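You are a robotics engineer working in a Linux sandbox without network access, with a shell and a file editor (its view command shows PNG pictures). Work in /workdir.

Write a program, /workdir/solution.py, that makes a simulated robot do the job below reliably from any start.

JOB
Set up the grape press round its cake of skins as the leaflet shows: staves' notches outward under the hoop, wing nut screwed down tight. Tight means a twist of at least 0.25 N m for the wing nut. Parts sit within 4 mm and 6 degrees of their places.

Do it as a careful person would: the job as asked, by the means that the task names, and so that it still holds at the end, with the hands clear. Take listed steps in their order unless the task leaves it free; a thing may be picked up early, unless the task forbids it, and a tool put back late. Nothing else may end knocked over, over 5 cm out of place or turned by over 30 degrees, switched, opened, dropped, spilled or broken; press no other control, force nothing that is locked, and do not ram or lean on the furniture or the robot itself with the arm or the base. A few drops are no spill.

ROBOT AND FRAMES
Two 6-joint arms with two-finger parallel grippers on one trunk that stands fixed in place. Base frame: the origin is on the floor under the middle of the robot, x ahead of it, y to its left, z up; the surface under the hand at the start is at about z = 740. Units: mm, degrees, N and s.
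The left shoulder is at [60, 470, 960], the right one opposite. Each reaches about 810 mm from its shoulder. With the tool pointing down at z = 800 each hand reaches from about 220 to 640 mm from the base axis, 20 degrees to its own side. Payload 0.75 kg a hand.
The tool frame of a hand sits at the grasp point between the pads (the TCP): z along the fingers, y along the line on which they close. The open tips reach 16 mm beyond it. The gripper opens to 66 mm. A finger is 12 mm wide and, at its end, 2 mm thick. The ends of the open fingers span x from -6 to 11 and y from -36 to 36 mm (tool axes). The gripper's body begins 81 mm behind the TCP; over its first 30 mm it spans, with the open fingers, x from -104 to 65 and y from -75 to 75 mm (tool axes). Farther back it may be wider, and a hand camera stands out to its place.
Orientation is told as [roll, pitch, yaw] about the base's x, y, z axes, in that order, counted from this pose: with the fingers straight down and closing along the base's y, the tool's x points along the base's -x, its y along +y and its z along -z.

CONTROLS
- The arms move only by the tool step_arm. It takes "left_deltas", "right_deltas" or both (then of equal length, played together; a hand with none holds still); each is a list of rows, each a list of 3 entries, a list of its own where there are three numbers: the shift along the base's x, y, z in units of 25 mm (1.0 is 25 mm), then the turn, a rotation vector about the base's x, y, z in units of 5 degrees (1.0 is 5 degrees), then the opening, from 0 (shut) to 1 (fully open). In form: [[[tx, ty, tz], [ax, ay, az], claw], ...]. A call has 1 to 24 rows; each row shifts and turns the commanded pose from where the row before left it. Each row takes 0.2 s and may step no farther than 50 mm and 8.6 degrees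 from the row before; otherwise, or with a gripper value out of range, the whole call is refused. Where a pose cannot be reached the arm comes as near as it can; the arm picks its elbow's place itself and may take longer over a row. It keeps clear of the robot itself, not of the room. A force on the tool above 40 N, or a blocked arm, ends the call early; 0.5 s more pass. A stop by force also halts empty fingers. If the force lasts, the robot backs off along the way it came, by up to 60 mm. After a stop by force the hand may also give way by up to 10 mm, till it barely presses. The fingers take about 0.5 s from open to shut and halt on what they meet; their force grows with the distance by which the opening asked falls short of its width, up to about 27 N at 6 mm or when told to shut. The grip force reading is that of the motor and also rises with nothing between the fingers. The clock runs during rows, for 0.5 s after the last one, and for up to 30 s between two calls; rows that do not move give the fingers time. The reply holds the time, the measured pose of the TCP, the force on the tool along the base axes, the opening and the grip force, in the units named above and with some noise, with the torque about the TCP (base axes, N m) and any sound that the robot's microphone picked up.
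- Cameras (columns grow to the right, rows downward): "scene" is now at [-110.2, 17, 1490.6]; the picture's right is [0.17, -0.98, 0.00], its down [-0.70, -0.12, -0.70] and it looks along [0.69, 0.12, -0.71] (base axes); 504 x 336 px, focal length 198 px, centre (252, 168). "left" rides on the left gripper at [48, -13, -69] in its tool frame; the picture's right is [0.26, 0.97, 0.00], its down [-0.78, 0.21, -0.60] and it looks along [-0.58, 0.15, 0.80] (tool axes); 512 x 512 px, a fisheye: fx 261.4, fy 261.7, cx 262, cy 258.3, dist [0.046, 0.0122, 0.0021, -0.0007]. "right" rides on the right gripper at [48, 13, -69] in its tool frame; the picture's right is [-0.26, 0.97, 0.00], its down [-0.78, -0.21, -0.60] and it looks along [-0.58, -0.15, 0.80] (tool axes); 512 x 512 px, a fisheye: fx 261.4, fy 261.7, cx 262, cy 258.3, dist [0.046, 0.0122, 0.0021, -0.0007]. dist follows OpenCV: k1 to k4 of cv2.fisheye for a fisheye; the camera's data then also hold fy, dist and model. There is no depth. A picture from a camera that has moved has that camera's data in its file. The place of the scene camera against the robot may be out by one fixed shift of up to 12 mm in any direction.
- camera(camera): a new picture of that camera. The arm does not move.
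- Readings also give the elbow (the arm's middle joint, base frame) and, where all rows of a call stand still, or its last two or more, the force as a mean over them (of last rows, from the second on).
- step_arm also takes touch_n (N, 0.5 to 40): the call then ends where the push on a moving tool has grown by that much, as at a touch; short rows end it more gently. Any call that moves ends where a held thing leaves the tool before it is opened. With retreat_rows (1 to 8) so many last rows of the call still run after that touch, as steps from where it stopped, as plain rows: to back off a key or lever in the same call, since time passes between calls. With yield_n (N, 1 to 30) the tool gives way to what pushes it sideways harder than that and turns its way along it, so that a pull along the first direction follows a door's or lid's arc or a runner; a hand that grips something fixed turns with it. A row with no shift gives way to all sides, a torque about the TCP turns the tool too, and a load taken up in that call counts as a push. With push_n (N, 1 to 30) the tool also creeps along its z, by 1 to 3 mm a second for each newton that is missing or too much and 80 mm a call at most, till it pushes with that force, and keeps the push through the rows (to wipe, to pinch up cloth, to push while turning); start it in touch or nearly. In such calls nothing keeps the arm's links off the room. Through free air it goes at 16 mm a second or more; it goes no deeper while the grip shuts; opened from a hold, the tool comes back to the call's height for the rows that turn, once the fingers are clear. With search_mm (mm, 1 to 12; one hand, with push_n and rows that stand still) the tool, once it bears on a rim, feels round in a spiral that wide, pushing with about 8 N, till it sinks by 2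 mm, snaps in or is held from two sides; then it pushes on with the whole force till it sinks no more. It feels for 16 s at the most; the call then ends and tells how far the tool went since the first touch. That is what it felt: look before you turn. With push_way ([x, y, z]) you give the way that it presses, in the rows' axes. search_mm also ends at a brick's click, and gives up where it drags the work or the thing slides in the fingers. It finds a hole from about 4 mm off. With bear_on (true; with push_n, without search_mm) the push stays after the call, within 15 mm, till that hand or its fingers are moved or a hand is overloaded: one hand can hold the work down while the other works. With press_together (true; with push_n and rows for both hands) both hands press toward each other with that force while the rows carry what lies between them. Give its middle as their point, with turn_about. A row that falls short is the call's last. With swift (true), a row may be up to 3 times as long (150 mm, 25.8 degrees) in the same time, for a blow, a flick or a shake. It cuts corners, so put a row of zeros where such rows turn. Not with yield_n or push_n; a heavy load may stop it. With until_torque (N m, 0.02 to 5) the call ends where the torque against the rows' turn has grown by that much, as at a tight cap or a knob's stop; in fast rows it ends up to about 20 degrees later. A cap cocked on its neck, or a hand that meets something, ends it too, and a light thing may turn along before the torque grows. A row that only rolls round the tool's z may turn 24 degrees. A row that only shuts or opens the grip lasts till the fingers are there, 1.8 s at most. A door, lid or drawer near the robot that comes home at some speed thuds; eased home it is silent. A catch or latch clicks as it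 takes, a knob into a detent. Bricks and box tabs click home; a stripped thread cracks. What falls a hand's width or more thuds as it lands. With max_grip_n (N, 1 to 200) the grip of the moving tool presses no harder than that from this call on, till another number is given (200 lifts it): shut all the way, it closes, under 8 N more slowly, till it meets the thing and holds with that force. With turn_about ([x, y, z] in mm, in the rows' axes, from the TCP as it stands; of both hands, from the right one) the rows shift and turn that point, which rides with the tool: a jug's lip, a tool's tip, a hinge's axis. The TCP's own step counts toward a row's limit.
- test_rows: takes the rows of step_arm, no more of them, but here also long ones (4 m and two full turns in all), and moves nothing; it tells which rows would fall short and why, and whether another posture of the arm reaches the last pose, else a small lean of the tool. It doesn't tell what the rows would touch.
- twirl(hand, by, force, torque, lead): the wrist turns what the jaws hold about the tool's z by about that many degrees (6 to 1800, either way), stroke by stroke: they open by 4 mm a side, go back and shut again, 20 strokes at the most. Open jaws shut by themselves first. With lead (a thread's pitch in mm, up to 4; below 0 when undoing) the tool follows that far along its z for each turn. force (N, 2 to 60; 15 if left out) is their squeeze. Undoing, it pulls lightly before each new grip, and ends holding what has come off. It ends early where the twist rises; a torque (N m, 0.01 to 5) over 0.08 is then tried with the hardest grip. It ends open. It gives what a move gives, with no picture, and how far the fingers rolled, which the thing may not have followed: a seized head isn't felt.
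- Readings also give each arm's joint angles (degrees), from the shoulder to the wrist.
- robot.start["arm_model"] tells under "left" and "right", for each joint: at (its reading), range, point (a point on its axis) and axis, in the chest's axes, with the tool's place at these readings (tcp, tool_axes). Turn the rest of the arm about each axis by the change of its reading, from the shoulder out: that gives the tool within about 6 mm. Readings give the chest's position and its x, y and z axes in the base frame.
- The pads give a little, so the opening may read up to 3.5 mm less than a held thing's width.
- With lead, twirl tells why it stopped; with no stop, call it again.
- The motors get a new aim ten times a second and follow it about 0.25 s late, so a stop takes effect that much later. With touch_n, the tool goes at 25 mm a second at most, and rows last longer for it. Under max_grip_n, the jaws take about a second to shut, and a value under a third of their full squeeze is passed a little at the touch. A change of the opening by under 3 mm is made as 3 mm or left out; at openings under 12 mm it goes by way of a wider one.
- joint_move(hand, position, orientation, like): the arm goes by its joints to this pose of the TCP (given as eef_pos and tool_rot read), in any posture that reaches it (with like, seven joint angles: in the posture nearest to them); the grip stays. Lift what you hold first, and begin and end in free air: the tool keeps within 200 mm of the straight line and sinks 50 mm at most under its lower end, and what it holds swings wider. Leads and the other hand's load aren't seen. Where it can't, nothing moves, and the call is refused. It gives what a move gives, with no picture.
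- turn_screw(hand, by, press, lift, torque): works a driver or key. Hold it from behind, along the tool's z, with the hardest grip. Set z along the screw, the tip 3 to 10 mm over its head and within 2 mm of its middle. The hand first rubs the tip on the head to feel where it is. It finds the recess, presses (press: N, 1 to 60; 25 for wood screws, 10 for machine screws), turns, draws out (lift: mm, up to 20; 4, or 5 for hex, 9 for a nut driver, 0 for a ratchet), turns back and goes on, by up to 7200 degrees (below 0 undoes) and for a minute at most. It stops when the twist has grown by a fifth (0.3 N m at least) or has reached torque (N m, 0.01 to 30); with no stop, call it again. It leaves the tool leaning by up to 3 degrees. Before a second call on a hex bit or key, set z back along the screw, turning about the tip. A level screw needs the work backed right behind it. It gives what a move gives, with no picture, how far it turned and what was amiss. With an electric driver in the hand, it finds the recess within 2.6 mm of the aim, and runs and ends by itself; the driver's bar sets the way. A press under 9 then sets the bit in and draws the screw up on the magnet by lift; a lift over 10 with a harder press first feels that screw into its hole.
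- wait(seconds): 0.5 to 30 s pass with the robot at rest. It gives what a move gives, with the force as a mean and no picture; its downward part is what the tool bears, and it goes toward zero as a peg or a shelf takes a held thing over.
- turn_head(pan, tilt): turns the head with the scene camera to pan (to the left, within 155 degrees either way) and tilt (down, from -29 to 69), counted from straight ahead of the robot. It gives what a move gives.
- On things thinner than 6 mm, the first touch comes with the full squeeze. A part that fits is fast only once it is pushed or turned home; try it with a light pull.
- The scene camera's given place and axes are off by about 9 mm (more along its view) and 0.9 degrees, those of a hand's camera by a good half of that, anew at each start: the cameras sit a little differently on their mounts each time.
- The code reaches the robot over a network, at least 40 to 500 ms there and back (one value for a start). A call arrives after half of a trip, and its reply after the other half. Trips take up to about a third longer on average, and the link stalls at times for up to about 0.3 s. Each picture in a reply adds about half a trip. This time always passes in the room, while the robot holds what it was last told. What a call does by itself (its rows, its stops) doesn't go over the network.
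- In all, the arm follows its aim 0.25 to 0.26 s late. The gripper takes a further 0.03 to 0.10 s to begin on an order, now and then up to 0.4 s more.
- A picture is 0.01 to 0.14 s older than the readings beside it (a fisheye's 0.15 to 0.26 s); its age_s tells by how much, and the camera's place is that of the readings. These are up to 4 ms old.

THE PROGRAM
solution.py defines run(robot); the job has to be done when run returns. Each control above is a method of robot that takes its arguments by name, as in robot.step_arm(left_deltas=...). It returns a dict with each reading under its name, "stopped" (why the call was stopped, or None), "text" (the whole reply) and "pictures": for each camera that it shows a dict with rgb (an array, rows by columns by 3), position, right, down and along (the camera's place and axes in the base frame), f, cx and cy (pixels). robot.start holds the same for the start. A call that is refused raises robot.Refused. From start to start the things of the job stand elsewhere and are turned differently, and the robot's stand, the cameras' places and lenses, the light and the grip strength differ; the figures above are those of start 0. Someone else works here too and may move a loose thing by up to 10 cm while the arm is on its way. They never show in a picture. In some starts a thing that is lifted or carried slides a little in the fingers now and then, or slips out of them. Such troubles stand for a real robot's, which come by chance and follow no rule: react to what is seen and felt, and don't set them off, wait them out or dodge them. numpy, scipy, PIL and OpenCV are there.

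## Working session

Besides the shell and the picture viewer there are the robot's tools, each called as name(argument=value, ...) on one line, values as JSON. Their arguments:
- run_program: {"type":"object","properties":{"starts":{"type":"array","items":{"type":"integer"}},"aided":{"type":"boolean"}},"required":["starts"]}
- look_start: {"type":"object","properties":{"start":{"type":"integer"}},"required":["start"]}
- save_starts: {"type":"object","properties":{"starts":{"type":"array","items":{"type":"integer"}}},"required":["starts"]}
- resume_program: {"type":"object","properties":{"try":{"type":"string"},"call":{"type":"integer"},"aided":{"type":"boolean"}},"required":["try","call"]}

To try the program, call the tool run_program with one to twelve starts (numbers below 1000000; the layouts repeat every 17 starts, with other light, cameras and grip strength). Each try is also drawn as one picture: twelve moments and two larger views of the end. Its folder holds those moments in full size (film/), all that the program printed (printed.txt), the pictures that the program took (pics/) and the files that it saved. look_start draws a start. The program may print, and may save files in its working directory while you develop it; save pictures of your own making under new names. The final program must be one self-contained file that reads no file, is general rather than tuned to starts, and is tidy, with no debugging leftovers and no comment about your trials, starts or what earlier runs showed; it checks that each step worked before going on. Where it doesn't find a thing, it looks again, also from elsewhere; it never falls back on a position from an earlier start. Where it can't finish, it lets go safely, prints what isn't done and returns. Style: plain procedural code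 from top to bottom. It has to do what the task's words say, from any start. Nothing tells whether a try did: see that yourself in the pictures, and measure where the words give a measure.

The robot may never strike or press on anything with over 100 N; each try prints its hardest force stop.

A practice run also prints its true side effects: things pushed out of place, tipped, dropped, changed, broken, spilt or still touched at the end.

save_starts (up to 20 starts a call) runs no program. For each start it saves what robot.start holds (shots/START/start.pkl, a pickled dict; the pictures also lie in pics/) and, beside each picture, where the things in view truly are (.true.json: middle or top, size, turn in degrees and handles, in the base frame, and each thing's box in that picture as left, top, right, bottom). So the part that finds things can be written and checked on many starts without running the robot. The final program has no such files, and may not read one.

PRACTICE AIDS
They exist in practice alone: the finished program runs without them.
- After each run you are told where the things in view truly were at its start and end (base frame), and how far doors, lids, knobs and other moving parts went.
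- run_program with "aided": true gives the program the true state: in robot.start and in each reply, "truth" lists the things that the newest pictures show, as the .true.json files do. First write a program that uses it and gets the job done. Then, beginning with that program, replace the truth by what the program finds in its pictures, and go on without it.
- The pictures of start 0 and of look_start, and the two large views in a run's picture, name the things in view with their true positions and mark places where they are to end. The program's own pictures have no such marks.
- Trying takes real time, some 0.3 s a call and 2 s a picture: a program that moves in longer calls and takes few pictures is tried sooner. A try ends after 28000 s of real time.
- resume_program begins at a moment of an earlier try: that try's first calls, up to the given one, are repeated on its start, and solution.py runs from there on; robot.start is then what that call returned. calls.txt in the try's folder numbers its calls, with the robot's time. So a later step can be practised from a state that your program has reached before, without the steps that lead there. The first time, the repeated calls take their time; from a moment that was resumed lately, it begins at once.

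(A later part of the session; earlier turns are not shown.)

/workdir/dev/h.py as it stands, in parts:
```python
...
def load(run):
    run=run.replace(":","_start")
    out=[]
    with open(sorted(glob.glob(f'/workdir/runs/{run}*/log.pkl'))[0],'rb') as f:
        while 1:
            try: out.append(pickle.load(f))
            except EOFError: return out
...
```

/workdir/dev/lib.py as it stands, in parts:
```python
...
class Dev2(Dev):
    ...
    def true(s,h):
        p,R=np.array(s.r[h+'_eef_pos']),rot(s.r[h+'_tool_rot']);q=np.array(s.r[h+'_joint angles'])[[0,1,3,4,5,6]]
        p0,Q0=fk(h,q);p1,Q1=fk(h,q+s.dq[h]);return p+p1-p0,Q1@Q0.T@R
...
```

View /workdir/tmp/a.png

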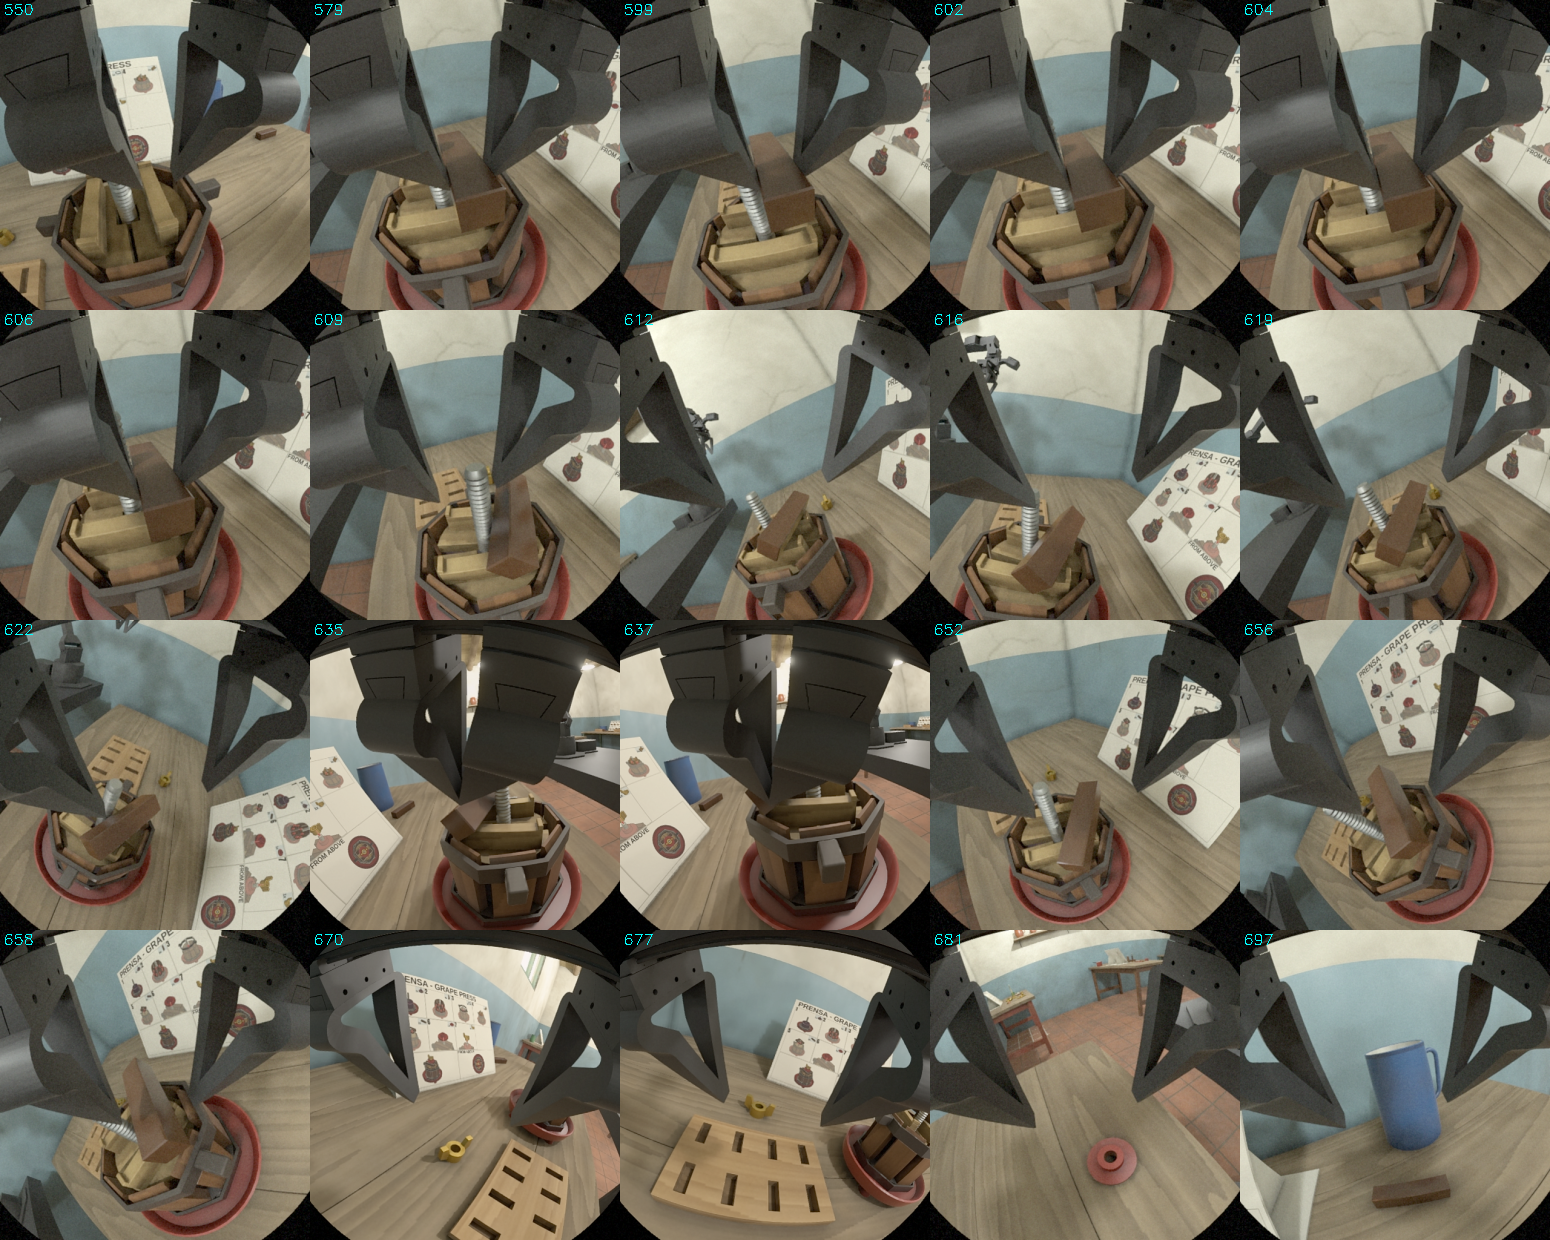

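```bash
cd /workdir/dev; python3 sh.py 059_start148 4 400 555,563,569,573,585,597,606,609; sed -n 550,562p ../runs/059_start148/calls.txt; sed -n 1,222p ../src/i_handle.py
```

```text
550 1221.4 s step_arm
551 1221.7 s camera
552 1223.7 s step_arm
553 1224.0 s camera
554 1227.6 s step_arm
555 1227.9 s camera
556 1230.4 s step_arm
557 1232.6 s step_arm
558 1232.9 s camera
559 1236.8 s step_arm
560 1238.4 s step_arm
561 1238.7 s camera
562 1243.5 s step_arm


# ------------------------------------------------------------------ taking and setting down

EMPTY = 1.2


def call_in_doubt(thing):
    """Has a loose thing looked at again before it is trusted."""
    thing.sightings, thing.visits, thing.elusive = 1, 0, False


def still_there(pic, thing):
    """Measures a loose thing anew, and tells whether it is still about where it was.

    One that was missed before, and has since been seen from elsewhere, is just hard to make out.
    """
    before = where(thing)
    loosen(thing, [1.5, 1.5, 0.3, 0.2, 0.2, 1.5])
    if track(pic, thing, [doubt_of(thing, [7, 7, 0.3, 0.2, 0.2, 8])]):
        change = gap(inv(before) @ where(thing))
        return norm(change[:3]) < 12 and norm(change[3:]) < 15
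    if thing.elusive and thing.sightings > 1:
        return True
    call_in_doubt(thing)
    thing.elusive = True
    return False


def rise(arm, height):
    """Lifts the hand straight up, and toward the shoulder where the arm is too short for that.
    A finger that may be underneath something is drawn out first."""
    if arm.held is None and is_slanting(where(arm)):
        glide(arm, backed(where(arm), 25), 6)
    inward = (arm.shoulder - where(arm)[:3, 3]) * [1, 1, 0]
    goals = [moved(where(arm), height * (UP + share * inward / norm(inward)))
             for share in (0, 0.15, 0.3, 0.6, 1)]
    return not glide(arm, next((goal for goal in goals if reachable(arm, goal)), goals[-1]), 8)


def take_hold(plan):
    """Closes the jaws on a thing, by sight, and tells whether they have it."""
    arm, thing, grip, way = plan.arm, plan.thing, plan.grip, plan.way

    def goal(height):
        return backed(swung(thing, way.swing) @ tipped(thing, grip, way.tip).tool, height)

    opening = grip.width + way.play
    thing.facing = min(thing.facing, SURE_OF_FACING)
    clear_the_way(arm)
    set_opening(arm, min(opening, arm.opening))
    if not travel(arm, goal(HOVER)):
        return False
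    set_opening(arm, opening)
    pic = take_picture(arm)
    if not (find_press(pic) and still_there(pic, thing)):
        return False
    settle(arm, goal(22), min(way.play / 9, 2.5), PAD)
    if not still_there(take_picture(arm), thing):
        rise(arm, HOVER - 22)
        return False
    settle(arm, goal(5), min(way.play / 11, 2), PAD)
    track(take_picture(arm), thing, [doubt_of(thing, [3, 3, 0.3, 0.2, 0.2, 3])])
    settle(arm, goal(0), 1.2, PAD)
    miss = gap(inv(where(arm)) @ goal(0)) * [1, 0, 1, 0, 1, 0]
    set_opening(arm, 0)
    set_opening(arm, 0)
    if not -4.5 < arm.width - grip.width < (way.play if abs(way.tip) > 30 else 2.5):
        set_opening(arm, opening)
        rise(arm, HOVER)
        call_in_doubt(thing)
        return False
    put(thing, where(arm) @ nudge(miss) @ inv(grip.tool), arm, [1.5, 1.5, 1.5, 2.5, 2.5, 2.5])
    arm.held, arm.grip, arm.gripped = thing, grip, min(arm.width, grip.width)
    return True


def pick(plan):
    """Lifts a thing as planned, and tells whether it is in the hand."""
    arm, thing = plan.arm, plan.thing
    from_table, T = lies_flat(thing), where(thing)
    if not take_hold(plan):
        return False
    if T[2, 2] < 0.9:
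        thing.facing = min(thing.facing, SURE_OF_FACING / 2)
    world.at_work, world.clues = True, {}
    note_load(arm)
    lift = HOVER if T[2, 3] < TABLE + 60 else thing.kind.lift
    if not (rise(arm, lift) and see_held(arm, 1)):
        return False
    if from_table and not (plan.way.tip or is_secure(arm)):
        say('  SLID')#DEV
        set_down(arm, resting(thing.kind, where(thing)))
    return arm.held is not None


def is_secure(arm):
    """Whether the pads still have the held thing well between them."""
    pad = apply(inv(arm.held.frame), [PAD])
    return arm.width > arm.gripped - 2 and distance_to(arm.held.kind, pad)[0] < 1.5


def check_grip(arm):
    """Notices a part that has slipped out of the hand."""
    if arm.held is not None and arm.width < EMPTY:
        say('  LOST')#DEV
        forget(arm.held)
        arm.held = None
        set_opening(arm, 20)
        rise(arm, HOVER)


def slide_of(arm, size):
    """The covariance of a slide between the jaws, in the held thing's frame."""
    A = adjoint(inv(arm.held.frame) @ pose(PAD))
    return A @ np.diag(np.square([size, 0.15, size, 0.25, 2.5 * size, 0.25])) @ A.T


def find_in_hand(pic, arm):
    """Finds a held thing that has swung far round between the pads."""
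    pad = inv(arm.held.frame) @ pose(PAD)
    swings = [pad @ spin(y=angle) @ inv(pad) for angle in range(-90, 91, 15)]
    fit, swing = best_variant(pic, arm.held, swings, slide_of(arm, 4))
    if not convincing(fit, 0.56):
        return False
    say('  SWUNG',gap(swing))#DEV
    put(arm.held, where(arm.held) @ swing, arm, [1, 1, 1, 1.5, 1.5, 1.5])
    world.cov[arm.held.at, arm.held.at] += slide_of(arm, 4)
    return track(pic, arm.held)


def see_held(arm, slide=0.3):
    """Measures the held thing and the press in one picture. After a carry, the slide is 1."""
    if arm.width < EMPTY:
        return False
    pic = take_picture(arm)
    loosen(world.base, [0.3, 0.3, 0, 0, 0, 0.2])
    world.cov[arm.held.at, arm.held.at] += slide_of(arm, slide)
    slight, far = [slide_of(arm, 3)], [slide_of(arm, 9)] * 2
    seen = (track(pic, arm.held, slight + far * (slide >= 1)) or track(pic, arm.held, far)
            or find_in_hand(pic, arm))
    return find_press(pic) and seen


def carry(arm, seat):
    """Takes the held thing above its seat, by a new route if the press has been moved meanwhile,
    and looks whether it is still held well."""
    places = [waiting_place(arm.held.kind, seat, share) for share in (1, 0.75, 0.5)]
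    for _ in range(3):
        place = next((place for place in places if reachable(arm, tool_for(arm, place))), places[0])
        if not (travel(arm, tool_for(arm, place)) and see_held(arm, 1) and is_secure(arm)):
            say('  carry failed',reachable(arm,tool_for(arm,place)),arm.width)#DEV
            return False
        if norm((tool_for(arm, place) - where(arm))[:2, 3]) < 25:
            return True
        say('  carry again',error_from(arm,place))#DEV
    return False


def held_grip(arm):
    return SimpleNamespace(tool=inv(arm.held.frame), width=arm.grip.width, cost=0,
                           least_room=-1, fits=arm.grip.fits)


def tool_for(arm, place):
    """The tool pose that puts the held thing at this place of the press."""
    return where(world.base) @ place @ inv(arm.held.frame)


def error_from(arm, place):
    return gap(inv(where(world.base) @ place) @ where(arm.held))


def align(arm, place, slack):
    """Brings the held thing to a place of the press by sight, and tells whether it is there."""
    for _ in range(4):
        goal = tool_for(arm, place)
        room = clearance(hand_points(arm.width), goal[None], scene_without())
        if room < -1 or not reachable(arm, goal):
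            say('  align: no room',room,reachable(arm,goal))#DEV
            return False
        settle(arm, goal, slack, arm.held.frame[:3, 3], (1, 1, 0.5))
        if not see_held(arm):
            return False
        error = error_from(arm, place)
        shift, turn = norm(error[:3] * [1, 1, 0.5]), norm(error[3:])
        if shift > 15 or (shift < slack and turn < 1 + slack / 2):
            break
    if not(shift < slack + 2.5 and turn < 4): say('  align: off',error)#DEV
    return shift < slack + 2.5 and turn < 4


def feed(arm, places, pace=1.5):
    """Leads the held thing slowly through places of the press, where it may touch."""
    tools = [where(arm)] + [tool_for(arm, place) for place in places]
    path = [q for A, B in zip(tools, tools[1:]) for q in straight(arm, A, B, pace)]
    return not follow(arm, path, free=False)


def press_down(arm, place):
    """Lowers the held thing to a place. The arm is soft: if it stops short, it is sent deeper."""
    for deeper in (0, 4, 8):
        feed(arm, [raised(place, -deeper)])
        if error_from(arm, place)[2] < 3:
            break
    say('  deeper',deeper,force(arm)) if deeper else 0#DEV


def let_go(arm, play):
    """Opens the jaws, as far as the play or the room allows, and lifts the hand off the thing."""
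    thing, scene = arm.held, scene_without()
    tools = np.array([backed(where(arm), height) for height in (0, 15, 30)])
    while play > 6 and clearance(hand_points(arm.grip.width + play), tools, scene, 8).min() < 1.5:
        play -= 2
    put(thing, where(thing), None, [2, 2, 2, 2, 2, 2])
    unsettle_press()
    arm.held = None
    set_opening(arm, arm.grip.width + play)
    note_load(arm)
    rise(arm, HOVER)
    return thing
```

View /workdir/tmp/a.png

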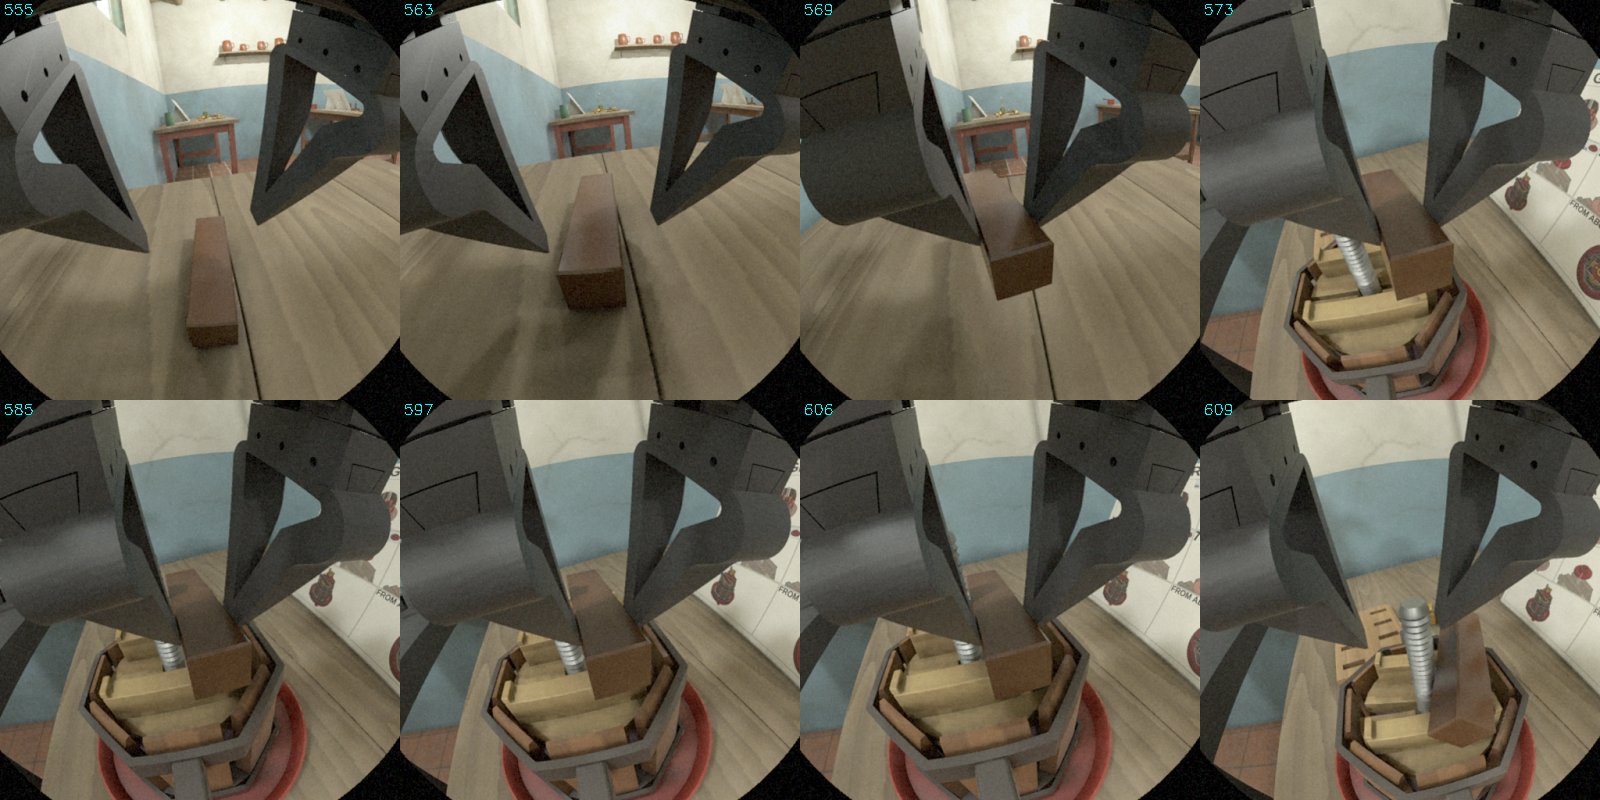

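save_starts(starts=[155])

```text
shots/155: start.pkl, pics/000_scene.true.json, pics/000_right.true.json, pics/000_left.true.json
```

```bash
cd /workdir; python3 - <<'EOF'
import glob,json
for f in sorted(glob.glob('shots/155/**/*.true.json',recursive=True)):
    d=json.load(open(f));T=d if isinstance(d,list) else next(v for v in d.values() if isinstance(v,list))
    print(f,[(t.get('centre'),t.get('yaw')) for t in T if 'holder' in t.get('name','')])
EOF
cmp solution.py tmp/final_c.py && cmp solution.py runs/059_start160/solution.py && echo "solution.py is the file that was tried"; grep -nE "^import|^from" solution.py; grep -nE "#" solution.py | grep -v -- "-----"
```

```text
shots/155/pics/000_left.true.json []
shots/155/pics/000_right.true.json []
shots/155/pics/000_scene.true.json []
solution.py is the file that was tried
7:import itertools
8:from types import SimpleNamespace
10:import cv2
11:import numpy as np
12:from numpy.linalg import inv, norm, solve
13:from scipy.spatial.transform import Rotation
425:# Red against green, green against blue and brightness, as logarithms and counted
426:# from the table's colour: mean and spread for each stuff, in light and in shade.
1421:# A low lens sees a block end on, and loses its far end in the gloss.
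1777:# How high above its seat a part first meets the press, how far above and outside the seat it is
1778:# first brought, and how well it has to be lined up.
1803:# Hand poses for the first look round, high over the table: place, azimuth, lean.
2577:# The spindle is too far off for an upright tool, so the open jaws work as a leaning fork.
```

View /workdir/runs/059_start155/film.png

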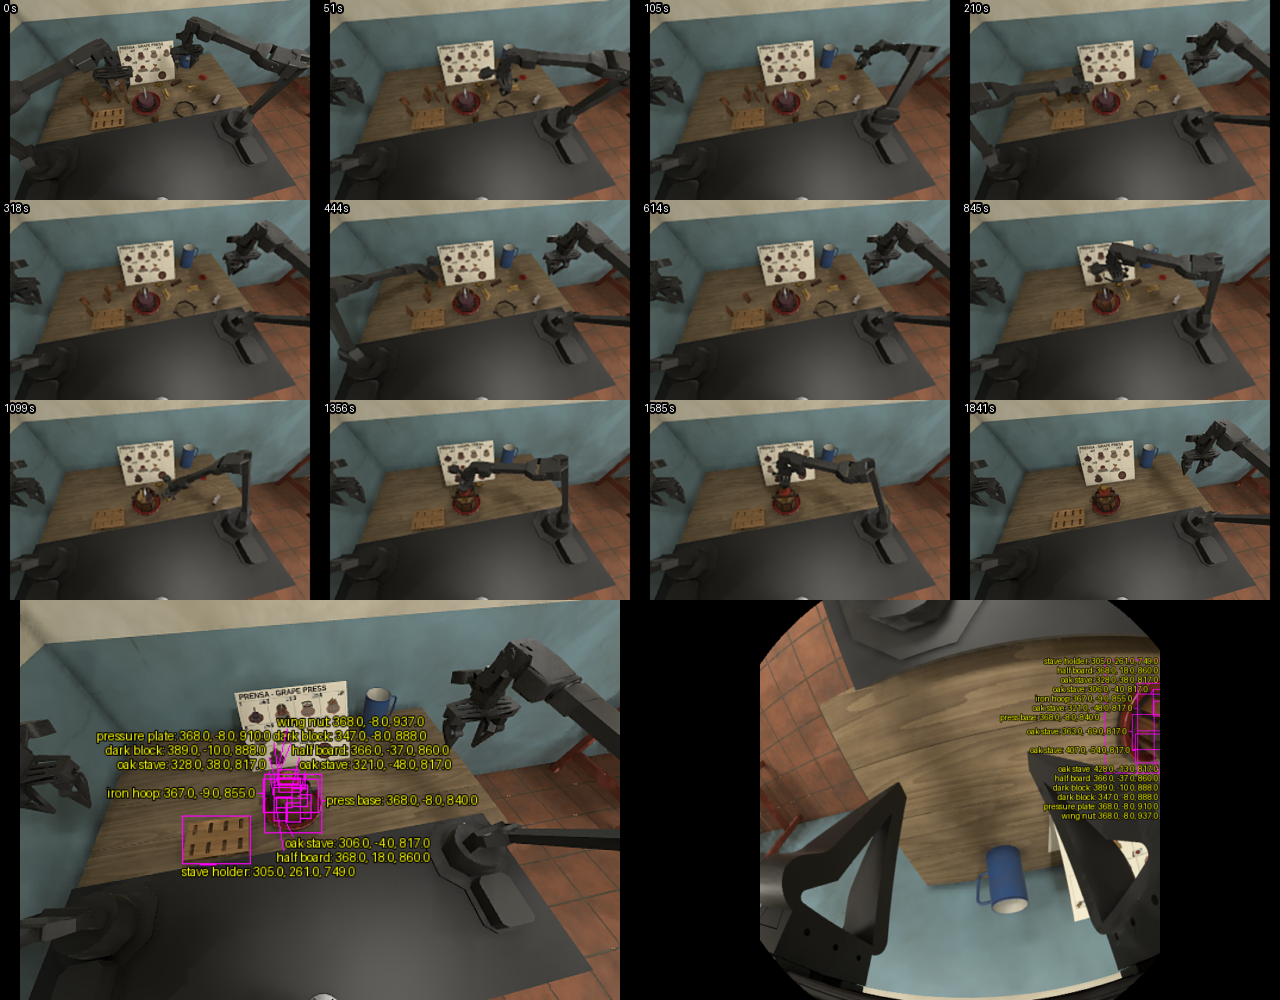

